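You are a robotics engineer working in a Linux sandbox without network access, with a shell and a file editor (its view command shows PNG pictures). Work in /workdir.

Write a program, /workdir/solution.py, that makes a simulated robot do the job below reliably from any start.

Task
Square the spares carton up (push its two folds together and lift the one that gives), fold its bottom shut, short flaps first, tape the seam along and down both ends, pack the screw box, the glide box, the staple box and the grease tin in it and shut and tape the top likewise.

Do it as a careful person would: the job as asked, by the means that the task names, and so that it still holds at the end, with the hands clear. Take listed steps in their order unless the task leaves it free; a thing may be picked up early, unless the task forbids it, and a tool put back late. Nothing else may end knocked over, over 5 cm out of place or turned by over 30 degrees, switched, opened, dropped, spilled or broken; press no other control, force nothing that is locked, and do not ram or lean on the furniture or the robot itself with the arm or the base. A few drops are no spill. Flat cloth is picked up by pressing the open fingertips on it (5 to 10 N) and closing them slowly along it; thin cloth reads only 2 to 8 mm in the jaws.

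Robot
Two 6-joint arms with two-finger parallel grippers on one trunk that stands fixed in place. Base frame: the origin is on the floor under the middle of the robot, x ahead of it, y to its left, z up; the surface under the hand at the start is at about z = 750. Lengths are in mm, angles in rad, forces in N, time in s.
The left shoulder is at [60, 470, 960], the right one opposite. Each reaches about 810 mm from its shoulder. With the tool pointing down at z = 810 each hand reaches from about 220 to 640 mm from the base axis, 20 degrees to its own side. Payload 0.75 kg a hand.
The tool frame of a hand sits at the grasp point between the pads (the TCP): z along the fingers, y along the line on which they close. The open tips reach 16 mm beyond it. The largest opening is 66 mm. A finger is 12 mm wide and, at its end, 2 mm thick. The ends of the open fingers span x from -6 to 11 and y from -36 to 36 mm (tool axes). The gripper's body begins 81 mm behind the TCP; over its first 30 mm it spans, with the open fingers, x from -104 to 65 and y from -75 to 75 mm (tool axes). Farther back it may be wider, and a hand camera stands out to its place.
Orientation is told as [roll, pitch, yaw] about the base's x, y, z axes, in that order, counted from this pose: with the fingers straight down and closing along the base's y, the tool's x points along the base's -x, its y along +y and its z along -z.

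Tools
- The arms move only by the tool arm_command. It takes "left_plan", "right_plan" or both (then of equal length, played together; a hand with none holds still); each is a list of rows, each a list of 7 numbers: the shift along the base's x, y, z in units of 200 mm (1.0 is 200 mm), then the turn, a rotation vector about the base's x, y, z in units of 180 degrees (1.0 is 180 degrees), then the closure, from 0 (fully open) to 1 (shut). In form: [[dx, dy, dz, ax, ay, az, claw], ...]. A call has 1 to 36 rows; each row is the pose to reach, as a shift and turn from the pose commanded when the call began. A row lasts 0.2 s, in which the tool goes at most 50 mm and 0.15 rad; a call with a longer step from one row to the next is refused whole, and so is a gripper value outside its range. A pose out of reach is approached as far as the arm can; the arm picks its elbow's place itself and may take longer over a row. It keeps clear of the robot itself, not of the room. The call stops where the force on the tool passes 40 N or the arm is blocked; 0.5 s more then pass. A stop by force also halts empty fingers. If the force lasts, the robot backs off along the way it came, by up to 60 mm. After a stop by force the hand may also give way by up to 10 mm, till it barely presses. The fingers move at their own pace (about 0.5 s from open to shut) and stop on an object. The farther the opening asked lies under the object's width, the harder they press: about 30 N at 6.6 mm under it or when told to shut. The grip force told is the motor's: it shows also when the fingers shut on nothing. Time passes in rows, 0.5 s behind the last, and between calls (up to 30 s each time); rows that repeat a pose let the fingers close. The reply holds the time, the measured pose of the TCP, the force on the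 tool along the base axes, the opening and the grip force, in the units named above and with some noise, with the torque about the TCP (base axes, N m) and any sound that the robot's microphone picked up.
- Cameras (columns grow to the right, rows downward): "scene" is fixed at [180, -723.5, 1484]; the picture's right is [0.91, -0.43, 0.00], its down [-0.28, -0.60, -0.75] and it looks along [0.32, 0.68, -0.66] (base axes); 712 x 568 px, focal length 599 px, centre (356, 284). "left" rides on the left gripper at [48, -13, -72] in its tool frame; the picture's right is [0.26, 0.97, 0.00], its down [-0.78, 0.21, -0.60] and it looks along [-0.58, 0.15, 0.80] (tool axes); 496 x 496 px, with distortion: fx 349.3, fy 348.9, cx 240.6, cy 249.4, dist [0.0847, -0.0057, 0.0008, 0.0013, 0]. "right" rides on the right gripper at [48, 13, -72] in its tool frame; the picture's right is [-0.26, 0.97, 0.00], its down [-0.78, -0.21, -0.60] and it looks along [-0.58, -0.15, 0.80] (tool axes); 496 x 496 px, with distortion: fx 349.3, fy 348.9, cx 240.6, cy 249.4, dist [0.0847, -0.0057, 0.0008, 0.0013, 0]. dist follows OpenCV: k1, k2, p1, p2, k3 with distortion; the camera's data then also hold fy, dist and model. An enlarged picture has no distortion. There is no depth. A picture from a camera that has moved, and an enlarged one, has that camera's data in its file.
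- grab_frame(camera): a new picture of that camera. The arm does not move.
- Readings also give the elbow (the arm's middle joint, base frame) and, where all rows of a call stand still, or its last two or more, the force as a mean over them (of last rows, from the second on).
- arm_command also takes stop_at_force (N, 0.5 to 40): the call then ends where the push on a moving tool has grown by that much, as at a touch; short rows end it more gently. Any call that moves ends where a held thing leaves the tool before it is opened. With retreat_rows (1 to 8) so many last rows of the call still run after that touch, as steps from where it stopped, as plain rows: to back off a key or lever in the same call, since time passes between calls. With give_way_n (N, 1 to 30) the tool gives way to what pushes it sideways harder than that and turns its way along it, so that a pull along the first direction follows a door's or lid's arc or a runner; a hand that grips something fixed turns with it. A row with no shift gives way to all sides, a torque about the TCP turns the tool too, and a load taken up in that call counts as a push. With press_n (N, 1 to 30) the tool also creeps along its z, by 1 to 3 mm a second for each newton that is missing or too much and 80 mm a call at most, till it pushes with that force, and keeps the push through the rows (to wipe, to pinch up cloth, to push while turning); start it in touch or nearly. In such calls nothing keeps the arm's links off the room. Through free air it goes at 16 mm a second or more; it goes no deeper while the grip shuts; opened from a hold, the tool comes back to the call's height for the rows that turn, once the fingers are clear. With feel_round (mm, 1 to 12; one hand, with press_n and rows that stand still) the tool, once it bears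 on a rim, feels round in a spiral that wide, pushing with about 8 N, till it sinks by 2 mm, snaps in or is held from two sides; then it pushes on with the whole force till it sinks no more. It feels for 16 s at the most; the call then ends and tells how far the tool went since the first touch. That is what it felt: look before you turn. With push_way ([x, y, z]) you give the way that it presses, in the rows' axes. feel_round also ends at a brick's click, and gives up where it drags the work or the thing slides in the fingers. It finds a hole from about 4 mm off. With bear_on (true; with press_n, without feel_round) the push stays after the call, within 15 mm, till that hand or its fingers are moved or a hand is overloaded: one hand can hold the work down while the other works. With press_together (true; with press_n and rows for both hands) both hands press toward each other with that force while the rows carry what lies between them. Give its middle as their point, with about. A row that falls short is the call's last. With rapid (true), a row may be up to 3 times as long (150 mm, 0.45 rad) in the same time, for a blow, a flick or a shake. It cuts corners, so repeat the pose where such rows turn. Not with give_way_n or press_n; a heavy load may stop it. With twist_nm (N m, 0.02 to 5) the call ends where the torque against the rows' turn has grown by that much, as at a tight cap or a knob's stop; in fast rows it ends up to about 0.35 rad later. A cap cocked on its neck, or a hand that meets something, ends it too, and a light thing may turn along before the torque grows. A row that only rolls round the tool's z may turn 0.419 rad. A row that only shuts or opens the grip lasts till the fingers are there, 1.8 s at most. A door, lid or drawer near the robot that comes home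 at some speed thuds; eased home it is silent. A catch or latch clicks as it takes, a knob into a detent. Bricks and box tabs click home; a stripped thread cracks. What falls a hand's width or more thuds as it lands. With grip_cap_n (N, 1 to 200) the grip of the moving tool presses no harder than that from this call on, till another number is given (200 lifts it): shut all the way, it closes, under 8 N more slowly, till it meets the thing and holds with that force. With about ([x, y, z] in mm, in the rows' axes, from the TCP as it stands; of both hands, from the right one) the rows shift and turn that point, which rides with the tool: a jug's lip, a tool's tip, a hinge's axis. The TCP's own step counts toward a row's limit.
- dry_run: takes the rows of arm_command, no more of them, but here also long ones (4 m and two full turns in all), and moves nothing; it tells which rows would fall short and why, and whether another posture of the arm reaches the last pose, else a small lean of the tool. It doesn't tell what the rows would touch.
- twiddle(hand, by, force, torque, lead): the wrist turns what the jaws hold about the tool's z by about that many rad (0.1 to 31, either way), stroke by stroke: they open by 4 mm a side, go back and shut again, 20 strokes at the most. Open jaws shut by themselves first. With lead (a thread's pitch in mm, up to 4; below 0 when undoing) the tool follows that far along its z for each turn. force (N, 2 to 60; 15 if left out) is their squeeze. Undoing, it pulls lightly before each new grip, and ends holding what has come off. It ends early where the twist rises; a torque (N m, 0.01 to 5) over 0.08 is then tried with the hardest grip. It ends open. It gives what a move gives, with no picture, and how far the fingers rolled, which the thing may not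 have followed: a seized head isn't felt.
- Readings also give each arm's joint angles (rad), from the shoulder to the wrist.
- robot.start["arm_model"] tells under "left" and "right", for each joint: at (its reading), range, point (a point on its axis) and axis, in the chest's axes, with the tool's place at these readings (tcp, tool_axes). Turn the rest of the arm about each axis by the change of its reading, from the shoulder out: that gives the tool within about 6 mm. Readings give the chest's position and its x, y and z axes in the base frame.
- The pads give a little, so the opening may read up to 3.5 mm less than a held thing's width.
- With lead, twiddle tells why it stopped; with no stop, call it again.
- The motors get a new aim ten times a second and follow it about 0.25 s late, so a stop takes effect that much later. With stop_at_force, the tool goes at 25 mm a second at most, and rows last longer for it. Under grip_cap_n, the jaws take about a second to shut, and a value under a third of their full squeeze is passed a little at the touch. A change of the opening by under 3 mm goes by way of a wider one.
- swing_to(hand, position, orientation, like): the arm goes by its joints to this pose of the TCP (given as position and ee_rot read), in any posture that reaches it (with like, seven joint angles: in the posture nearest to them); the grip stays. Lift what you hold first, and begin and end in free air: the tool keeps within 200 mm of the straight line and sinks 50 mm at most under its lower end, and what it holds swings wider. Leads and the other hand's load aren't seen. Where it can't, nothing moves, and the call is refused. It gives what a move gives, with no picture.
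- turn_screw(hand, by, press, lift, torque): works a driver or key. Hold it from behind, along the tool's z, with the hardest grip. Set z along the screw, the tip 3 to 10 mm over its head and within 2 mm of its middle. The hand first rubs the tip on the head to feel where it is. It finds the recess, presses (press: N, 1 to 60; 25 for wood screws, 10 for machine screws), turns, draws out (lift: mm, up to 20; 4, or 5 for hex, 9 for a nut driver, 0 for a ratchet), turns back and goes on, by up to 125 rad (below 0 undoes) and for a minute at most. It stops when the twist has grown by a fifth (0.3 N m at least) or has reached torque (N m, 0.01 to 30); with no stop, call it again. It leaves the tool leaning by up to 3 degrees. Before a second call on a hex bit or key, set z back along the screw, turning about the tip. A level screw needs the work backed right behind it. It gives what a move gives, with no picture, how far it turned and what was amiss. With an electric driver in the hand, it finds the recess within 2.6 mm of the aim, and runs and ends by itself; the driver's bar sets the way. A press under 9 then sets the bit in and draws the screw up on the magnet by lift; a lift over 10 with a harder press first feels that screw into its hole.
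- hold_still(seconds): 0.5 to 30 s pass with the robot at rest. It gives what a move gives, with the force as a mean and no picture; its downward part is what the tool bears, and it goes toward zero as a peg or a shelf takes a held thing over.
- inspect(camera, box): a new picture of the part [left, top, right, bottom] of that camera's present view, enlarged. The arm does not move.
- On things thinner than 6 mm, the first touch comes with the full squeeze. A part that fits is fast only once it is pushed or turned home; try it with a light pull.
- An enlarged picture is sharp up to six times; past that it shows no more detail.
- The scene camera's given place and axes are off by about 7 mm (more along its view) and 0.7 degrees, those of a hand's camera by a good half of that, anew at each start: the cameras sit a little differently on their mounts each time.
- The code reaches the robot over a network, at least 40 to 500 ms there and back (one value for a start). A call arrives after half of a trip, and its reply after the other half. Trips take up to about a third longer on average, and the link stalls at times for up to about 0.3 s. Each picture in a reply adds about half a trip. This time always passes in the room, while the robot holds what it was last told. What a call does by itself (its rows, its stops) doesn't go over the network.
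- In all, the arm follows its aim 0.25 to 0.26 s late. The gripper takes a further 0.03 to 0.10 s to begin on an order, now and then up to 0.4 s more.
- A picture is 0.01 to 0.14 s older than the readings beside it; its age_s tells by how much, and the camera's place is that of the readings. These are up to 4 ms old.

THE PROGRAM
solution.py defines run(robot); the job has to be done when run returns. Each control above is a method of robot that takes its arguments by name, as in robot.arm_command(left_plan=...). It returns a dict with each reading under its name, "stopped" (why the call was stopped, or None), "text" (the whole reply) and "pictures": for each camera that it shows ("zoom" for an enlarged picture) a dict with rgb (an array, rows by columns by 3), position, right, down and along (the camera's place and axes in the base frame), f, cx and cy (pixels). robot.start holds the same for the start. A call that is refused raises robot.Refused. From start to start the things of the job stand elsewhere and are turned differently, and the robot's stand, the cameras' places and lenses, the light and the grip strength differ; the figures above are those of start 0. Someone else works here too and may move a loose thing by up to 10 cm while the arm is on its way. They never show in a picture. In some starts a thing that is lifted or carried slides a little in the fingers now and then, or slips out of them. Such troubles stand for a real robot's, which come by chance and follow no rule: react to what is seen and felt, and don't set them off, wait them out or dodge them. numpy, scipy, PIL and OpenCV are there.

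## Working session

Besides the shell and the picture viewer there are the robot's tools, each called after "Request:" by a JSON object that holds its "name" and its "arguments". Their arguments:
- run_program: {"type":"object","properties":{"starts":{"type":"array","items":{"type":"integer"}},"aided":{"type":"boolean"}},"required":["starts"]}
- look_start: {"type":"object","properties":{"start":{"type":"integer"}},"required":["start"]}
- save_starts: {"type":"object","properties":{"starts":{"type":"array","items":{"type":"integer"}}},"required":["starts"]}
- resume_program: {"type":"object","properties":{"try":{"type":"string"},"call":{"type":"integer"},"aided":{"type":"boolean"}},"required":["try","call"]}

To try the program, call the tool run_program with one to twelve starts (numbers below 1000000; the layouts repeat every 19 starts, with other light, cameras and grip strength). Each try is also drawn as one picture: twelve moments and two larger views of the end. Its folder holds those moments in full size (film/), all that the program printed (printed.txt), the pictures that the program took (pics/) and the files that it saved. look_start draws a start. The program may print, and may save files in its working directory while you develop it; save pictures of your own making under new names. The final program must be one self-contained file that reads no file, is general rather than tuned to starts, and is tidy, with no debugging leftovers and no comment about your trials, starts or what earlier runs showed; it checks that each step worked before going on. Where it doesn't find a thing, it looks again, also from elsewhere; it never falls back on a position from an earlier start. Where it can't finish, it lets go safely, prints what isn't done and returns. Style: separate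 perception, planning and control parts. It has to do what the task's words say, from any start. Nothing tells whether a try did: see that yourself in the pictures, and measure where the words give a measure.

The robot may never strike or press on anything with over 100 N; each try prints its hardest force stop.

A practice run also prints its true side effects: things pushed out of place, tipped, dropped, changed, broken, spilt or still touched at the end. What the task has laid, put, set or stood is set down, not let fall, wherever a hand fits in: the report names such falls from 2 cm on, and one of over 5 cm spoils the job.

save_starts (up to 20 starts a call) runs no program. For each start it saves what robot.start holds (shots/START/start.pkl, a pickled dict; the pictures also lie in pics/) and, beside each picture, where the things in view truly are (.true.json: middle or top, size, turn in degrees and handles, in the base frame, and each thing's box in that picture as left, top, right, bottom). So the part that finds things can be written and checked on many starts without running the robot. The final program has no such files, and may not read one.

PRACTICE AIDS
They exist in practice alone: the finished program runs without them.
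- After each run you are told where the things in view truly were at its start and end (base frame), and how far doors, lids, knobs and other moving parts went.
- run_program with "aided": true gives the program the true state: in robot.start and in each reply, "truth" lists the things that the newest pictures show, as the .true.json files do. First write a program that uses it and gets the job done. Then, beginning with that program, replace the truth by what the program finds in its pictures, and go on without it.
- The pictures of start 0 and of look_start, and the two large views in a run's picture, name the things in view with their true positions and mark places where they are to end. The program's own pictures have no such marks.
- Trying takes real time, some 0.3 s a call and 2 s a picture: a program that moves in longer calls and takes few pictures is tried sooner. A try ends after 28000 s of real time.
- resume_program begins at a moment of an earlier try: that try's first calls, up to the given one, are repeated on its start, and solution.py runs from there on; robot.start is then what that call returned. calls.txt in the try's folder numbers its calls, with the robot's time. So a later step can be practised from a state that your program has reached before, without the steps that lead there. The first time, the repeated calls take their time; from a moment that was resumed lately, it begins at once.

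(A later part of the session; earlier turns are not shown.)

Request:
{"name": "run_program", "arguments": {"starts": [171,172,173,174,175,176,177,178,179,180,181,182]}}

```text
start 171: the program ran to its end; ended at 1179 s after 565 calls; force stops 0; side effects: none; picture: runs/113_start171/film.png
truly, at the start (base frame, mm): spares carton middle [442.0, -150.0, 752.0], turned -101.0 degrees; screw box middle [449.0, 157.0, 771.0], turned 64.0 degrees; spares carton inside top [401.0, -142.0, 828.0], turned -101.0 degrees; glide box middle [397.0, 285.0, 781.0], turned 64.0 degrees; staple box middle [488.0, 240.0, 768.0], turned 64.0 degrees; grease tin middle [356.0, 202.0, 774.0], turned 64.0 degrees; spares carton left bottom flap middle [368.0, -100.0, 758.0], turned to 0.0 degrees (shut 90.0, open 0.0); spares carton front bottom flap middle [357.0, -133.0, 752.0], turned to 0.0 degrees (shut 90.0, open 0.0); spares carton back bottom flap middle [328.0, -281.0, 761.0], turned to 0.0 degrees (shut 90.0, open 0.0); spares carton left wall middle [449.0, -115.0, 758.0], turned to 2.0 degrees (shut 90.0, open 0.0); spares carton back wall middle [413.0, -297.0, 761.0], turned to 178.0 degrees (shut 90.0, open 0.0); spares carton right bottom flap middle [326.0, -316.0, 754.0], turned to -0.0 degrees (shut 90.0, open 0.0); spares carton right wall middle [406.0, -332.0, 754.0], turned to 2.0 degrees (shut 90.0, open 0.0); spares carton left top flap middle [530.0, -131.0, 758.0], turned to 0.0 degrees (shut 90.0, open 0.0); spares carton front top flap middle [527.0, -166.0, 752.0], turned to 0.0 degrees (shut 90.0, open 0.0); picking tray middle [423.0, 221.0, 757.0], turned 64.0 degrees
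truly, at the end (base frame, mm): spares carton middle [443.0, -104.0, 800.0], turned -53.0 degrees; spares carton right top flap middle [427.0, -210.0, 844.0], turned to 90.0 degrees (shut 90.0, open 0.0); spares carton back top flap middle [352.0, -175.0, 848.0], turned to 90.1 degrees (shut 90.0, open 0.0); spares carton front top flap middle [413.0, -127.0, 848.0], turned to 90.3 degrees (shut 90.0, open 0.0)
truly, parts that move: spares carton left bottom flap turns from 90 (shut) to 0 (open) degrees: 0 at the start, 0 to 156.6 on the way, 89.7 at the end; spares carton front bottom flap turns from 90 (shut) to 0 (open) degrees: 0 at the start, 0 to 90.4 on the way, 90 at the end; spares carton back bottom flap turns from 90 (shut) to 0 (open) degrees: 0 at the start, 0 to 90.4 on the way, 90 at the end; spares carton left wall turns from 90 (shut) to 0 (open) degrees: 2 at the start, 2 to 135 on the way, 89.7 at the end; spares carton back wall turns from 90 (shut) to 0 (open) degrees: 178 at the start, 45 to 178 on the way, 90.3 at the end; spares carton right bottom flap turns from 90 (shut) to 0 (open) degrees: -0 at the start, -0 to 159.2 on the way, 89.7 at the end; spares carton right wall turns from 90 (shut) to 0 (open) degrees: 2 at the start, 2 to 135 on the way, 89.7 at the end; spares carton left top flap turns from 90 (shut) to 0 (open) degrees: 0 at the start, 0 to 92.1 on the way, 90 at the end
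The carton is packed, shut and taped.

start 172: the program ran to its end; ended at 1393 s after 581 calls; force stops 0; side effects: none; picture: runs/113_start172/film.png
truly, at the start (base frame, mm): spares carton middle [430.0, -150.0, 752.0], turned -90.0 degrees; screw box middle [361.0, 214.0, 771.0], turned -26.0 degrees; spares carton inside top [387.0, -150.0, 828.0], turned -90.0 degrees; glide box middle [489.0, 268.0, 781.0], turned -26.0 degrees; staple box middle [445.0, 176.0, 768.0], turned -26.0 degrees; grease tin middle [406.0, 308.0, 774.0], turned -26.0 degrees; spares carton left bottom flap middle [347.0, -115.0, 758.0], turned to 0.0 degrees (shut 90.0, open 0.0); spares carton front bottom flap middle [343.0, -150.0, 752.0], turned to 0.0 degrees (shut 90.0, open 0.0); spares carton left wall middle [430.0, -115.0, 758.0], turned to 2.0 degrees (shut 90.0, open 0.0); picking tray middle [425.0, 241.0, 757.0], turned -26.0 degrees; spares carton left top flap middle [512.0, -115.0, 758.0], turned to 0.0 degrees (shut 90.0, open 0.0); spares carton back bottom flap middle [343.0, -300.0, 761.0], turned to 0.0 degrees (shut 90.0, open 0.0); spares carton front top flap middle [516.0, -150.0, 752.0], turned to 0.0 degrees (shut 90.0, open 0.0); spares carton back wall middle [430.0, -300.0, 761.0], turned to 178.0 degrees (shut 90.0, open 0.0); spares carton back top flap middle [516.0, -300.0, 761.0], turned to 0.0 degrees (shut 90.0, open 0.0); screw middle [636.0, -26.0, 821.0], turned -90.0 degrees
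truly, at the end (base frame, mm): spares carton middle [446.0, -101.0, 800.0], turned -55.0 degrees; spares carton back top flap middle [355.0, -173.0, 848.0], turned to 90.0 degrees (shut 90.0, open 0.0); spares carton front top flap middle [414.0, -123.0, 848.0], turned to 90.3 degrees (shut 90.0, open 0.0)
truly, parts that move: spares carton left bottom flap turns from 90 (shut) to 0 (open) degrees: 0 at the start, 0 to 155 on the way, 89.7 at the end; spares carton front bottom flap turns from 90 (shut) to 0 (open) degrees: 0 at the start, 0 to 90.3 on the way, 90 at the end; spares carton left wall turns from 90 (shut) to 0 (open) degrees: 2 at the start, 2 to 135 on the way, 87.4 at the end; spares carton left top flap turns from 90 (shut) to 0 (open) degrees: 0 at the start, 0 to 92.1 on the way, 90 at the end; spares carton back bottom flap turns from 90 (shut) to 0 (open) degrees: 0 at the start, 0 to 90.4 on the way, 90 at the end; spares carton front top flap turns from 90 (shut) to 0 (open) degrees: 0 at the start, -48.8 to 90.3 on the way, 90.3 at the end; spares carton back wall turns from 90 (shut) to 0 (open) degrees: 178 at the start, 45 to 178 on the way, 92.6 at the end; spares carton back top flap turns from 90 (shut) to 0 (open) degrees: 0 at the start, -41.7 to 90.3 on the way, 90 at the end
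The carton is packed, shut and taped.

start 173: the program ran to its end; ended at 1265 s after 603 calls; force stops 1, the hardest at 44 N; side effects: none; picture: runs/113_start173/film.png
truly, at the start (base frame, mm): spares carton middle [341.0, 27.0, 752.0], turned -91.0 degrees; screw box middle [327.0, 243.0, 771.0], turned -12.0 degrees; spares carton inside top [298.0, 28.0, 828.0], turned -91.0 degrees; glide box middle [438.0, 326.0, 781.0], turned -12.0 degrees; staple box middle [417.0, 226.0, 768.0], turned -12.0 degrees; grease tin middle [348.0, 345.0, 774.0], turned -12.0 degrees; spares carton back bottom flap middle [251.0, -121.0, 761.0], turned to 0.0 degrees (shut 90.0, open 0.0); spares carton front bottom flap middle [254.0, 29.0, 752.0], turned to 0.0 degrees (shut 90.0, open 0.0); spares carton left bottom flap middle [259.0, 64.0, 758.0], turned to 0.0 degrees (shut 90.0, open 0.0); spares carton back wall middle [337.0, -123.0, 761.0], turned to 178.0 degrees (shut 90.0, open 0.0); spares carton left wall middle [341.0, 62.0, 758.0], turned to 2.0 degrees (shut 90.0, open 0.0); spares carton right bottom flap middle [254.0, -156.0, 754.0], turned to -0.0 degrees (shut 90.0, open 0.0); spares carton right wall middle [337.0, -158.0, 754.0], turned to 2.0 degrees (shut 90.0, open 0.0); spares carton back top flap middle [424.0, -125.0, 761.0], turned to 0.0 degrees (shut 90.0, open 0.0); spares carton front top flap middle [427.0, 25.0, 752.0], turned to 0.0 degrees (shut 90.0, open 0.0); spares carton left top flap middle [424.0, 60.0, 758.0], turned to 0.0 degrees (shut 90.0, open 0.0)
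truly, at the end (base frame, mm): spares carton middle [384.0, -103.0, 800.0], turned -54.0 degrees; spares carton right top flap middle [365.0, -211.0, 844.0], turned to 90.1 degrees (shut 90.0, open 0.0); spares carton front top flap middle [353.0, -125.0, 848.0], turned to 90.3 degrees (shut 90.0, open 0.0)
truly, parts that move: spares carton back bottom flap turns from 90 (shut) to 0 (open) degrees: 0 at the start, -1.3 to 90.3 on the way, 90 at the end; spares carton front bottom flap turns from 90 (shut) to 0 (open) degrees: 0 at the start, -1.1 to 90.3 on the way, 90 at the end; spares carton left bottom flap turns from 90 (shut) to 0 (open) degrees: 0 at the start, 0 to 160.2 on the way, 89.7 at the end; spares carton back wall turns from 90 (shut) to 0 (open) degrees: 178 at the start, 45 to 178 on the way, 92.5 at the end; spares carton left wall turns from 90 (shut) to 0 (open) degrees: 2 at the start, 2 to 135 on the way, 87.5 at the end; spares carton right bottom flap turns from 90 (shut) to 0 (open) degrees: -0 at the start, -0 to 159.7 on the way, 89.7 at the end; spares carton right wall turns from 90 (shut) to 0 (open) degrees: 2 at the start, 2 to 135 on the way, 87.5 at the end; spares carton back top flap turns from 90 (shut) to 0 (open) degrees: 0 at the start, -40.2 to 90.3 on the way, 90 at the end
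Trouble on try 1 to fold the bottom shut: stopped in row 4 (right hand): the force on the tool passed its limit at 44 N (the readings are from after the stop); the commanded pose is now the measured one
Trouble on try 1 to tape the top: stopped in row 9 (right hand): the held thing left the tool; the commanded pose is now the measured one
The carton is packed, shut and taped.

start 174: the program ran to its end; ended at 1228 s after 574 calls; force stops 0; side effects: none; picture: runs/113_start174/film.png
truly, at the start (base frame, mm): spares carton middle [350.0, -94.0, 752.0], turned -89.0 degrees; screw box middle [411.0, 369.0, 771.0], turned -161.0 degrees; spares carton inside top [308.0, -95.0, 828.0], turned -89.0 degrees; glide box middle [358.0, 240.0, 781.0], turned -161.0 degrees; staple box middle [324.0, 336.0, 768.0], turned -161.0 degrees; grease tin middle [445.0, 270.0, 774.0], turned -161.0 degrees; picking tray middle [384.0, 304.0, 757.0], turned -161.0 degrees; spares carton left bottom flap middle [267.0, -61.0, 758.0], turned to 0.0 degrees (shut 90.0, open 0.0); spares carton front bottom flap middle [264.0, -96.0, 752.0], turned to 0.0 degrees (shut 90.0, open 0.0); spares carton left wall middle [349.0, -59.0, 758.0], turned to 2.0 degrees (shut 90.0, open 0.0); spares carton back bottom flap middle [268.0, -246.0, 761.0], turned to 0.0 degrees (shut 90.0, open 0.0); spares carton left top flap middle [431.0, -57.0, 758.0], turned to 0.0 degrees (shut 90.0, open 0.0); spares carton back wall middle [354.0, -244.0, 761.0], turned to 178.0 degrees (shut 90.0, open 0.0); spares carton front top flap middle [436.0, -92.0, 752.0], turned to 0.0 degrees (shut 90.0, open 0.0); cross-head screwdriver middle [616.0, 200.0, 764.0], turned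 -95.0 degrees; spares carton right wall middle [355.0, -279.0, 754.0], turned to 2.0 degrees (shut 90.0, open 0.0)
truly, at the end (base frame, mm): spares carton middle [385.0, -106.0, 800.0], turned -56.0 degrees; spares carton right top flap middle [363.0, -214.0, 844.0], turned to 90.2 degrees (shut 90.0, open 0.0)
truly, parts that move: spares carton left bottom flap turns from 90 (shut) to 0 (open) degrees: 0 at the start, 0 to 160.6 on the way, 89.7 at the end; spares carton front bottom flap turns from 90 (shut) to 0 (open) degrees: 0 at the start, 0 to 90.3 on the way, 90 at the end; spares carton left wall turns from 90 (shut) to 0 (open) degrees: 2 at the start, 2 to 135 on the way, 87.5 at the end; spares carton back bottom flap turns from 90 (shut) to 0 (open) degrees: 0 at the start, 0 to 90.3 on the way, 90 at the end; spares carton left top flap turns from 90 (shut) to 0 (open) degrees: 0 at the start, 0 to 92.1 on the way, 90 at the end; spares carton back wall turns from 90 (shut) to 0 (open) degrees: 178 at the start, 45 to 178 on the way, 92.5 at the end; spares carton front top flap turns from 90 (shut) to 0 (open) degrees: 0 at the start, -36.1 to 90.3 on the way, 90.3 at the end; spares carton right wall turns from 90 (shut) to 0 (open) degrees: 2 at the start, 2 to 135 on the way, 87.5 at the end
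The carton is packed, shut and taped.

start 175: the program ran to its end; ended at 1485 s after 601 calls; force stops 0; side effects: none; picture: runs/113_start175/film.png
truly, at the start (base frame, mm): spares carton middle [407.0, -150.0, 752.0], turned -100.0 degrees; screw box middle [355.0, 193.0, 771.0], turned -11.0 degrees; spares carton inside top [365.0, -143.0, 828.0], turned -100.0 degrees; glide box middle [465.0, 278.0, 781.0], turned -11.0 degrees; staple box middle [446.0, 178.0, 768.0], turned -11.0 degrees; grease tin middle [375.0, 296.0, 774.0], turned -11.0 degrees; spares carton left bottom flap middle [332.0, -101.0, 758.0], turned to 0.0 degrees (shut 90.0, open 0.0); spares carton front bottom flap middle [322.0, -135.0, 752.0], turned to 0.0 degrees (shut 90.0, open 0.0); spares carton left wall middle [413.0, -116.0, 758.0], turned to 2.0 degrees (shut 90.0, open 0.0); spares carton back bottom flap middle [295.0, -282.0, 761.0], turned to 0.0 degrees (shut 90.0, open 0.0); spares carton back wall middle [379.0, -298.0, 761.0], turned to 178.0 degrees (shut 90.0, open 0.0); spares carton left top flap middle [494.0, -131.0, 758.0], turned to 0.0 degrees (shut 90.0, open 0.0); spares carton front top flap middle [492.0, -166.0, 752.0], turned to 0.0 degrees (shut 90.0, open 0.0); spares carton right bottom flap middle [292.0, -317.0, 754.0], turned to -0.0 degrees (shut 90.0, open 0.0); spares carton right wall middle [373.0, -332.0, 754.0], turned to 2.0 degrees (shut 90.0, open 0.0); spares carton back top flap middle [464.0, -313.0, 761.0], turned to 0.0 degrees (shut 90.0, open 0.0)
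truly, at the end (base frame, mm): spares carton middle [426.0, -101.0, 800.0], turned -54.0 degrees; spares carton right top flap middle [408.0, -209.0, 843.0], turned to 92.2 degrees (shut 90.0, open 0.0); spares carton back top flap middle [336.0, -173.0, 848.0], turned to 90.1 degrees (shut 90.0, open 0.0); spares carton front top flap middle [395.0, -123.0, 848.0], turned to 90.3 degrees (shut 90.0, open 0.0)
truly, parts that move: spares carton left bottom flap turns from 90 (shut) to 0 (open) degrees: 0 at the start, 0 to 162 on the way, 89.7 at the end; spares carton front bottom flap turns from 90 (shut) to 0 (open) degrees: 0 at the start, 0 to 90.4 on the way, 90 at the end; spares carton left wall turns from 90 (shut) to 0 (open) degrees: 2 at the start, 2 to 135 on the way, 87.5 at the end; spares carton back bottom flap turns from 90 (shut) to 0 (open) degrees: 0 at the start, 0 to 90.4 on the way, 90 at the end; spares carton back wall turns from 90 (shut) to 0 (open) degrees: 178 at the start, 45 to 178 on the way, 92.5 at the end; spares carton left top flap turns from 90 (shut) to 0 (open) degrees: 0 at the start, 0 to 92 on the way, 90 at the end; spares carton front top flap turns from 90 (shut) to 0 (open) degrees: 0 at the start, -41.6 to 90.3 on the way, 90.3 at the end; spares carton right bottom flap turns from 90 (shut) to 0 (open) degrees: -0 at the start, -0 to 160.9 on the way, 89.7 at the end
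Trouble on try 1 to pack the screw box: stopped in row 4 (left hand): the held thing left the tool; the commanded pose is now the measured one
The carton is packed, shut and taped.

start 176: the program ran to its end; ended at 1096 s after 574 calls; force stops 0; side effects: none; picture: runs/113_start176/film.png
truly, at the start (base frame, mm): spares carton middle [445.0, -66.0, 752.0], turned -93.0 degrees; screw box middle [484.0, 350.0, 771.0], turned -180.0 degrees; spares carton inside top [403.0, -64.0, 828.0], turned -93.0 degrees; glide box middle [393.0, 246.0, 781.0], turned -180.0 degrees; staple box middle [392.0, 348.0, 768.0], turned -180.0 degrees; grease tin middle [485.0, 246.0, 774.0], turned -180.0 degrees; spares carton left bottom flap middle [364.0, -26.0, 758.0], turned to 0.0 degrees (shut 90.0, open 0.0); spares carton front bottom flap middle [359.0, -61.0, 752.0], turned to 0.0 degrees (shut 90.0, open 0.0); picking tray middle [439.0, 298.0, 757.0], turned -180.0 degrees; spares carton left wall middle [447.0, -31.0, 758.0], turned to 2.0 degrees (shut 90.0, open 0.0); spares carton back bottom flap middle [351.0, -211.0, 761.0], turned to 0.0 degrees (shut 90.0, open 0.0); spares carton right bottom flap middle [353.0, -246.0, 754.0], turned to -0.0 degrees (shut 90.0, open 0.0); spares carton back wall middle [437.0, -215.0, 761.0], turned to 178.0 degrees (shut 90.0, open 0.0); spares carton left top flap middle [529.0, -35.0, 758.0], turned to 0.0 degrees (shut 90.0, open 0.0); spares carton front top flap middle [531.0, -70.0, 752.0], turned to 0.0 degrees (shut 90.0, open 0.0); spares carton right wall middle [435.0, -251.0, 754.0], turned to 2.0 degrees (shut 90.0, open 0.0)
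truly, at the end (base frame, mm): spares carton middle [440.0, -108.0, 800.0], turned -54.0 degrees; spares carton right top flap middle [422.0, -216.0, 844.0], turned to 90.0 degrees (shut 90.0, open 0.0); spares carton back top flap middle [351.0, -181.0, 848.0], turned to 90.1 degrees (shut 90.0, open 0.0); spares carton front top flap middle [409.0, -130.0, 848.0], turned to 90.3 degrees (shut 90.0, open 0.0)
truly, parts that move: spares carton left bottom flap turns from 90 (shut) to 0 (open) degrees: 0 at the start, 0 to 157.5 on the way, 89.7 at the end; spares carton front bottom flap turns from 90 (shut) to 0 (open) degrees: 0 at the start, -0.9 to 90.3 on the way, 90 at the end; spares carton left wall turns from 90 (shut) to 0 (open) degrees: 2 at the start, 2 to 135 on the way, 87.5 at the end; spares carton back bottom flap turns from 90 (shut) to 0 (open) degrees: 0 at the start, -1.6 to 90.3 on the way, 90 at the end; spares carton right bottom flap turns from 90 (shut) to 0 (open) degrees: -0 at the start, -0 to 160.9 on the way, 89.7 at the end; spares carton back wall turns from 90 (shut) to 0 (open) degrees: 178 at the start, 45 to 178 on the way, 92.5 at the end; spares carton left top flap turns from 90 (shut) to 0 (open) degrees: 0 at the start, 0 to 92 on the way, 90 at the end; spares carton front top flap turns from 90 (shut) to 0 (open) degrees: 0 at the start, -44.3 to 90.3 on the way, 90.3 at the end
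The carton is packed, shut and taped.

start 177: the program ran to its end; ended at 1218 s after 576 calls; force stops 0; side effects: none; picture: runs/113_start177/film.png
truly, at the start (base frame, mm): spares carton middle [429.0, -200.0, 752.0], turned -90.0 degrees; screw box middle [475.0, 156.0, 771.0], turned 166.0 degrees; spares carton inside top [387.0, -200.0, 828.0], turned -90.0 degrees; glide box middle [361.0, 78.0, 781.0], turned 166.0 degrees; staple box middle [386.0, 177.0, 768.0], turned 166.0 degrees; grease tin middle [450.0, 55.0, 774.0], turned 166.0 degrees; picking tray middle [418.0, 117.0, 757.0], turned 166.0 degrees; spares carton left bottom flap middle [347.0, -165.0, 758.0], turned to 0.0 degrees (shut 90.0, open 0.0); spares carton front bottom flap middle [343.0, -200.0, 752.0], turned to 0.0 degrees (shut 90.0, open 0.0); spares carton left wall middle [429.0, -165.0, 758.0], turned to 2.0 degrees (shut 90.0, open 0.0); spares carton back bottom flap middle [343.0, -350.0, 761.0], turned to 0.0 degrees (shut 90.0, open 0.0); spares carton left top flap middle [512.0, -165.0, 758.0], turned to 0.0 degrees (shut 90.0, open 0.0); spares carton back wall middle [429.0, -350.0, 761.0], turned to 178.0 degrees (shut 90.0, open 0.0); spares carton front top flap middle [516.0, -200.0, 752.0], turned to 0.0 degrees (shut 90.0, open 0.0); screw middle [636.0, -76.0, 821.0], turned -90.0 degrees; spares carton back top flap middle [516.0, -350.0, 761.0], turned to 0.0 degrees (shut 90.0, open 0.0)
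truly, at the end (base frame, mm): spares carton middle [443.0, -107.0, 800.0], turned -55.0 degrees; spares carton right top flap middle [422.0, -214.0, 844.0], turned to 90.0 degrees (shut 90.0, open 0.0); spares carton back top flap middle [351.0, -177.0, 848.0], turned to 90.1 degrees (shut 90.0, open 0.0); spares carton front top flap middle [411.0, -129.0, 848.0], turned to 90.3 degrees (shut 90.0, open 0.0)
truly, parts that move: spares carton left bottom flap turns from 90 (shut) to 0 (open) degrees: 0 at the start, 0 to 160.3 on the way, 89.7 at the end; spares carton front bottom flap turns from 90 (shut) to 0 (open) degrees: 0 at the start, 0 to 90.3 on the way, 90 at the end; spares carton left wall turns from 90 (shut) to 0 (open) degrees: 2 at the start, 2 to 135 on the way, 87.9 at the end; spares carton back bottom flap turns from 90 (shut) to 0 (open) degrees: 0 at the start, 0 to 90.3 on the way, 90 at the end; spares carton left top flap turns from 90 (shut) to 0 (open) degrees: 0 at the start, 0 to 92.1 on the way, 90 at the end; spares carton back wall turns from 90 (shut) to 0 (open) degrees: 178 at the start, 45 to 178 on the way, 92.1 at the end; spares carton front top flap turns from 90 (shut) to 0 (open) degrees: 0 at the start, -42.2 to 90.3 on the way, 90.3 at the end; spares carton back top flap turns from 90 (shut) to 0 (open) degrees: 0 at the start, -41.7 to 90.3 on the way, 90.1 at the end
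The carton is packed, shut and taped.

start 178: the program ran to its end; ended at 1225 s after 591 calls; force stops 0; side effects: none; picture: runs/113_start178/film.png
truly, at the start (base frame, mm): spares carton middle [389.0, -217.0, 752.0], turned -97.0 degrees; screw box middle [350.0, 132.0, 771.0], turned 9.0 degrees; spares carton inside top [348.0, -211.0, 828.0], turned -97.0 degrees; glide box middle [426.0, 248.0, 781.0], turned 9.0 degrees; staple box middle [441.0, 147.0, 768.0], turned 9.0 degrees; grease tin middle [335.0, 234.0, 774.0], turned 9.0 degrees; spares carton left wall middle [394.0, -182.0, 758.0], turned to 2.0 degrees (shut 90.0, open 0.0); spares carton left bottom flap middle [312.0, -171.0, 758.0], turned to 0.0 degrees (shut 90.0, open 0.0); spares carton front bottom flap middle [304.0, -206.0, 752.0], turned to 0.0 degrees (shut 90.0, open 0.0); spares carton back wall middle [370.0, -366.0, 761.0], turned to 178.0 degrees (shut 90.0, open 0.0); spares carton left top flap middle [476.0, -193.0, 758.0], turned to 0.0 degrees (shut 90.0, open 0.0); spares carton back bottom flap middle [284.0, -354.0, 761.0], turned to 0.0 degrees (shut 90.0, open 0.0); spares carton front top flap middle [475.0, -228.0, 752.0], turned to 0.0 degrees (shut 90.0, open 0.0); spares carton right wall middle [366.0, -401.0, 754.0], turned to 2.0 degrees (shut 90.0, open 0.0); spares carton back top flap middle [456.0, -377.0, 761.0], turned to 0.0 degrees (shut 90.0, open 0.0); spares carton right bottom flap middle [284.0, -390.0, 754.0], turned to -0.0 degrees (shut 90.0, open 0.0)
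truly, at the end (base frame, mm): spares carton middle [403.0, -99.0, 800.0], turned -54.0 degrees; spares carton right top flap middle [385.0, -207.0, 844.0], turned to 90.1 degrees (shut 90.0, open 0.0); spares carton front top flap middle [372.0, -122.0, 848.0], turned to 90.3 degrees (shut 90.0, open 0.0); spares carton back top flap middle [313.0, -172.0, 848.0], turned to 90.1 degrees (shut 90.0, open 0.0)
truly, parts that move: spares carton left wall turns from 90 (shut) to 0 (open) degrees: 2 at the start, 2 to 135 on the way, 87.4 at the end; spares carton left bottom flap turns from 90 (shut) to 0 (open) degrees: 0 at the start, 0 to 158.2 on the way, 89.7 at the end; spares carton front bottom flap turns from 90 (shut) to 0 (open) degrees: 0 at the start, 0 to 90.3 on the way, 90 at the end; spares carton back wall turns from 90 (shut) to 0 (open) degrees: 178 at the start, 45 to 178 on the way, 92.6 at the end; spares carton left top flap turns from 90 (shut) to 0 (open) degrees: 0 at the start, 0 to 92.1 on the way, 90 at the end; spares carton back bottom flap turns from 90 (shut) to 0 (open) degrees: 0 at the start, 0 to 90.3 on the way, 90 at the end; spares carton front top flap turns from 90 (shut) to 0 (open) degrees: 0 at the start, -40.6 to 90.3 on the way, 90.3 at the end; spares carton right wall turns from 90 (shut) to 0 (open) degrees: 2 at the start, 2 to 135 on the way, 87.4 at the end
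Trouble on try 1 to pack the screw box: stopped in row 8 (left hand): the held thing left the tool; the commanded pose is now the measured one
The carton is packed, shut and taped.

start 179: the program ran to its end; ended at 1231 s after 569 calls; force stops 0; side effects: none; picture: runs/113_start179/film.png
truly, at the start (base frame, mm): spares carton middle [393.0, -140.0, 752.0], turned -91.0 degrees; screw box middle [427.0, 107.0, 771.0], turned 98.0 degrees; spares carton inside top [351.0, -140.0, 828.0], turned -91.0 degrees; glide box middle [311.0, 182.0, 781.0], turned 98.0 degrees; staple box middle [412.0, 197.0, 768.0], turned 98.0 degrees; grease tin middle [325.0, 91.0, 774.0], turned 98.0 degrees; spares carton left wall middle [393.0, -105.0, 758.0], turned to 2.0 degrees (shut 90.0, open 0.0); spares carton left bottom flap middle [311.0, -104.0, 758.0], turned to 0.0 degrees (shut 90.0, open 0.0); spares carton front bottom flap middle [306.0, -139.0, 752.0], turned to 0.0 degrees (shut 90.0, open 0.0); spares carton left top flap middle [476.0, -107.0, 758.0], turned to 0.0 degrees (shut 90.0, open 0.0); spares carton front top flap middle [479.0, -142.0, 752.0], turned to 0.0 degrees (shut 90.0, open 0.0); spares carton back wall middle [390.0, -290.0, 761.0], turned to 178.0 degrees (shut 90.0, open 0.0); spares carton back bottom flap middle [304.0, -289.0, 761.0], turned to 0.0 degrees (shut 90.0, open 0.0); spares carton back top flap middle [476.0, -292.0, 761.0], turned to 0.0 degrees (shut 90.0, open 0.0); picking tray middle [369.0, 145.0, 757.0], turned 98.0 degrees; screw middle [586.0, 24.0, 821.0], turned -90.0 degrees
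truly, at the end (base frame, mm): spares carton middle [410.0, -102.0, 800.0], turned -54.0 degrees; spares carton right top flap middle [391.0, -210.0, 844.0], turned to 90.2 degrees (shut 90.0, open 0.0); spares carton front top flap middle [379.0, -124.0, 848.0], turned to 90.3 degrees (shut 90.0, open 0.0); spares carton back top flap middle [320.0, -174.0, 848.0], turned to 90.1 degrees (shut 90.0, open 0.0)
truly, parts that move: spares carton left wall turns from 90 (shut) to 0 (open) degrees: 2 at the start, 2 to 135 on the way, 87.5 at the end; spares carton left bottom flap turns from 90 (shut) to 0 (open) degrees: 0 at the start, 0 to 158.6 on the way, 89.7 at the end; spares carton front bottom flap turns from 90 (shut) to 0 (open) degrees: 0 at the start, 0 to 90.3 on the way, 90 at the end; spares carton left top flap turns from 90 (shut) to 0 (open) degrees: 0 at the start, 0 to 92.1 on the way, 90 at the end; spares carton front top flap turns from 90 (shut) to 0 (open) degrees: 0 at the start, -35.8 to 90.3 on the way, 90.3 at the end; spares carton back wall turns from 90 (shut) to 0 (open) degrees: 178 at the start, 45 to 178 on the way, 92.5 at the end; spares carton back bottom flap turns from 90 (shut) to 0 (open) degrees: 0 at the start, 0 to 90.3 on the way, 90 at the end; spares carton back top flap turns from 90 (shut) to 0 (open) degrees: 0 at the start, -40.5 to 90.3 on the way, 90.1 at the end
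The carton is packed, shut and taped.

start 180: the program ran to its end; ended at 1110 s after 571 calls; force stops 0; side effects: none; picture: runs/113_start180/film.png
truly, at the start (base frame, mm): spares carton middle [329.0, 0.0, 752.0], turned -90.0 degrees; screw box middle [355.0, 338.0, 771.0], turned 88.0 degrees; spares carton inside top [287.0, 0.0, 828.0], turned -90.0 degrees; glide box middle [254.0, 434.0, 781.0], turned 88.0 degrees; staple box middle [356.0, 430.0, 768.0], turned 88.0 degrees; grease tin middle [251.0, 342.0, 774.0], turned 88.0 degrees; spares carton left wall middle [330.0, 35.0, 758.0], turned to 2.0 degrees (shut 90.0, open 0.0); spares carton left top flap middle [412.0, 35.0, 758.0], turned to 0.0 degrees (shut 90.0, open 0.0); spares carton front top flap middle [416.0, 0.0, 752.0], turned to 0.0 degrees (shut 90.0, open 0.0); spares carton left bottom flap middle [247.0, 35.0, 758.0], turned to 0.0 degrees (shut 90.0, open 0.0); spares carton front bottom flap middle [243.0, 0.0, 752.0], turned to 0.0 degrees (shut 90.0, open 0.0); spares carton back wall middle [329.0, -150.0, 761.0], turned to 178.0 degrees (shut 90.0, open 0.0); spares carton back top flap middle [416.0, -150.0, 761.0], turned to 0.0 degrees (shut 90.0, open 0.0); spares carton back bottom flap middle [243.0, -150.0, 761.0], turned to 0.0 degrees (shut 90.0, open 0.0); picking tray middle [304.0, 386.0, 757.0], turned 88.0 degrees; carton leaflet middle [670.0, -110.0, 963.0], turned -90.0 degrees
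truly, at the end (base frame, mm): spares carton middle [382.0, -99.0, 800.0], turned -54.0 degrees; spares carton front top flap middle [352.0, -122.0, 848.0], turned to 90.3 degrees (shut 90.0, open 0.0)
truly, parts that move: spares carton left wall turns from 90 (shut) to 0 (open) degrees: 2 at the start, 2 to 135 on the way, 87.5 at the end; spares carton left top flap turns from 90 (shut) to 0 (open) degrees: 0 at the start, 0 to 92.1 on the way, 90 at the end; spares carton front top flap turns from 90 (shut) to 0 (open) degrees: 0 at the start, -36.6 to 90.3 on the way, 90.3 at the end; spares carton left bottom flap turns from 90 (shut) to 0 (open) degrees: 0 at the start, 0 to 157.3 on the way, 89.7 at the end; spares carton front bottom flap turns from 90 (shut) to 0 (open) degrees: 0 at the start, 0 to 90.3 on the way, 90 at the end; spares carton back wall turns from 90 (shut) to 0 (open) degrees: 178 at the start, 45 to 178 on the way, 92.5 at the end; spares carton back top flap turns from 90 (shut) to 0 (open) degrees: 0 at the start, -40.4 to 90.3 on the way, 90.1 at the end; spares carton back bottom flap turns from 90 (shut) to 0 (open) degrees: 0 at the start, 0 to 90.3 on the way, 90 at the end
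The carton is packed, shut and taped.

start 181: the program ran to its end; ended at 1218 s after 572 calls; force stops 0; side effects: none; picture: runs/113_start181/film.png
truly, at the start (base frame, mm): spares carton middle [336.0, -64.0, 752.0], turned -93.0 degrees; screw box middle [300.0, 219.0, 771.0], turned 19.0 degrees; spares carton inside top [294.0, -62.0, 828.0], turned -93.0 degrees; glide box middle [353.0, 348.0, 781.0], turned 19.0 degrees; staple box middle [386.0, 251.0, 768.0], turned 19.0 degrees; grease tin middle [266.0, 318.0, 774.0], turned 19.0 degrees; spares carton left bottom flap middle [255.0, -24.0, 758.0], turned to 0.0 degrees (shut 90.0, open 0.0); spares carton front bottom flap middle [250.0, -59.0, 752.0], turned to 0.0 degrees (shut 90.0, open 0.0); spares carton left wall middle [338.0, -29.0, 758.0], turned to 2.0 degrees (shut 90.0, open 0.0); picking tray middle [326.0, 284.0, 757.0], turned 19.0 degrees; spares carton back bottom flap middle [242.0, -209.0, 761.0], turned to 0.0 degrees (shut 90.0, open 0.0); spares carton back wall middle [328.0, -214.0, 761.0], turned to 178.0 degrees (shut 90.0, open 0.0); spares carton left top flap middle [420.0, -33.0, 758.0], turned to 0.0 degrees (shut 90.0, open 0.0); spares carton front top flap middle [422.0, -69.0, 752.0], turned to 0.0 degrees (shut 90.0, open 0.0); spares carton back top flap middle [414.0, -218.0, 761.0], turned to 0.0 degrees (shut 90.0, open 0.0); cross-head screwdriver middle [566.0, 250.0, 764.0], turned -95.0 degrees
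truly, at the end (base frame, mm): spares carton middle [386.0, -100.0, 800.0], turned -54.0 degrees; carton leaflet middle [670.0, -160.0, 963.0], turned -90.0 degrees; spares carton right top flap middle [368.0, -208.0, 844.0], turned to 90.1 degrees (shut 90.0, open 0.0); spares carton front top flap middle [355.0, -122.0, 848.0], turned to 90.3 degrees (shut 90.0, open 0.0)
truly, parts that move: spares carton left bottom flap turns from 90 (shut) to 0 (open) degrees: 0 at the start, 0 to 158.2 on the way, 89.7 at the end; spares carton front bottom flap turns from 90 (shut) to 0 (open) degrees: 0 at the start, 0 to 90.3 on the way, 90 at the end; spares carton left wall turns from 90 (shut) to 0 (open) degrees: 2 at the start, 2 to 135 on the way, 87.5 at the end; spares carton back bottom flap turns from 90 (shut) to 0 (open) degrees: 0 at the start, 0 to 90.3 on the way, 90 at the end; spares carton back wall turns from 90 (shut) to 0 (open) degrees: 178 at the start, 45 to 178 on the way, 92.5 at the end; spares carton left top flap turns from 90 (shut) to 0 (open) degrees: 0 at the start, 0 to 92.1 on the way, 90 at the end; spares carton front top flap turns from 90 (shut) to 0 (open) degrees: 0 at the start, -41.5 to 90.3 on the way, 90.3 at the end; spares carton back top flap turns from 90 (shut) to 0 (open) degrees: 0 at the start, -41.6 to 90.3 on the way, 90.1 at the end
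The carton is packed, shut and taped.

start 182: the program ran to its end; ended at 1438 s after 676 calls; force stops 5, the hardest at 40 N; side effects: none; picture: runs/113_start182/film.png
truly, at the start (base frame, mm): spares carton middle [370.0, -106.0, 752.0], turned -92.0 degrees; screw box middle [384.0, 136.0, 771.0], turned 96.0 degrees; spares carton inside top [328.0, -105.0, 828.0], turned -92.0 degrees; glide box middle [270.0, 216.0, 781.0], turned 96.0 degrees; staple box middle [372.0, 227.0, 768.0], turned 96.0 degrees; grease tin middle [280.0, 125.0, 774.0], turned 96.0 degrees; picking tray middle [327.0, 176.0, 757.0], turned 96.0 degrees; spares carton left bottom flap middle [289.0, -69.0, 758.0], turned to 0.0 degrees (shut 90.0, open 0.0); spares carton front bottom flap middle [284.0, -104.0, 752.0], turned to 0.0 degrees (shut 90.0, open 0.0); spares carton left wall middle [371.0, -71.0, 758.0], turned to 2.0 degrees (shut 90.0, open 0.0); screw middle [536.0, -26.0, 821.0], turned -90.0 degrees; spares carton back bottom flap middle [280.0, -253.0, 761.0], turned to 0.0 degrees (shut 90.0, open 0.0); spares carton back wall middle [366.0, -256.0, 761.0], turned to 178.0 degrees (shut 90.0, open 0.0); spares carton left top flap middle [454.0, -73.0, 758.0], turned to 0.0 degrees (shut 90.0, open 0.0); spares carton right bottom flap middle [282.0, -289.0, 754.0], turned to -0.0 degrees (shut 90.0, open 0.0); spares carton front top flap middle [457.0, -109.0, 752.0], turned to 0.0 degrees (shut 90.0, open 0.0)
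truly, at the end (base frame, mm): spares carton middle [389.0, -104.0, 800.0], turned -55.0 degrees; carton leaflet middle [670.0, -260.0, 963.0], turned -90.0 degrees; spares carton right top flap middle [369.0, -212.0, 844.0], turned to 90.1 degrees (shut 90.0, open 0.0); spares carton front top flap middle [358.0, -126.0, 848.0], turned to 90.3 degrees (shut 90.0, open 0.0); spares carton back top flap middle [298.0, -175.0, 848.0], turned to 90.1 degrees (shut 90.0, open 0.0)
truly, parts that move: spares carton left bottom flap turns from 90 (shut) to 0 (open) degrees: 0 at the start, 0 to 161.8 on the way, 89.7 at the end; spares carton front bottom flap turns from 90 (shut) to 0 (open) degrees: 0 at the start, 0 to 90.3 on the way, 90 at the end; spares carton left wall turns from 90 (shut) to 0 (open) degrees: 2 at the start, 2 to 135 on the way, 87.5 at the end; spares carton back bottom flap turns from 90 (shut) to 0 (open) degrees: 0 at the start, 0 to 90.3 on the way, 90 at the end; spares carton back wall turns from 90 (shut) to 0 (open) degrees: 178 at the start, 45 to 178 on the way, 92.5 at the end; spares carton left top flap turns from 90 (shut) to 0 (open) degrees: 0 at the start, 0 to 92.1 on the way, 90 at the end; spares carton right bottom flap turns from 90 (shut) to 0 (open) degrees: -0 at the start, -0 to 159.3 on the way, 89.7 at the end; spares carton front top flap turns from 90 (shut) to 0 (open) degrees: 0 at the start, -37.6 to 90.3 on the way, 90.3 at the end
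Trouble on try 1 to tape the bottom: stopped in row 9 (right hand): the held thing left the tool; the commanded pose is now the measured one
Trouble on try 1 to tape the top: the tape gun does not sit in the hand as it should
Trouble in letting go: stopped in row 3 (right hand): the force on the tool passed its limit at 40 N (the readings are from after the stop); the commanded pose is now the measured one
Trouble in letting go: stopped in row 3 (right hand): the force on the tool passed its limit at 40 N (the readings are from after the stop); the commanded pose is now the measured one
Trouble in letting go: stopped in row 3 (right hand): the force on the tool passed its limit at 40 N (the readings are from after the stop); the commanded pose is now the measured one
Trouble in letting go: stopped in row 3 (right hand): the force on the tool passed its limit at 40 N (the readings are from after the stop); the commanded pose is now the measured one
Trouble in letting go: stopped in row 3 (right hand): the force on the tool passed its limit at 40 N (the readings are from after the stop); the commanded pose is now the measured one
The carton is packed, shut and taped.
```

```bash
cd /workdir && ls && ls src && ls runs/113_start182 && ls runs/113_start182/film && ls runs/113_start182/pics | wc -l && ls tools 2>/dev/null; ls -t *.py | head -30
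```

```text
__pycache__
an
b.sh
dev
ed.py
l.sh
lib.py
off.py
old
ortho.py
pics
py
res.py
runs
s.sh
sheet.py
shots
solution.py
src
start0
t.sh
v.sh
view
a_geometry.py
b_camera.py
c_things.py
e_ways.py
f_plan.py
g_arms.py
h_eyes.py
i_moves.py
j_job.py
calls.txt
film
film.png
pics
printed.txt
solution.py
00_0s.png
01_42s.png
02_95s.png
03_171s.png
04_251s.png
05_346s.png
06_487s.png
07_680s.png
08_885s.png
09_1099s.png
10_1283s.png
11_1438s.png
226
solution.py
res.py
ed.py
lib.py
off.py
ortho.py
sheet.py
```

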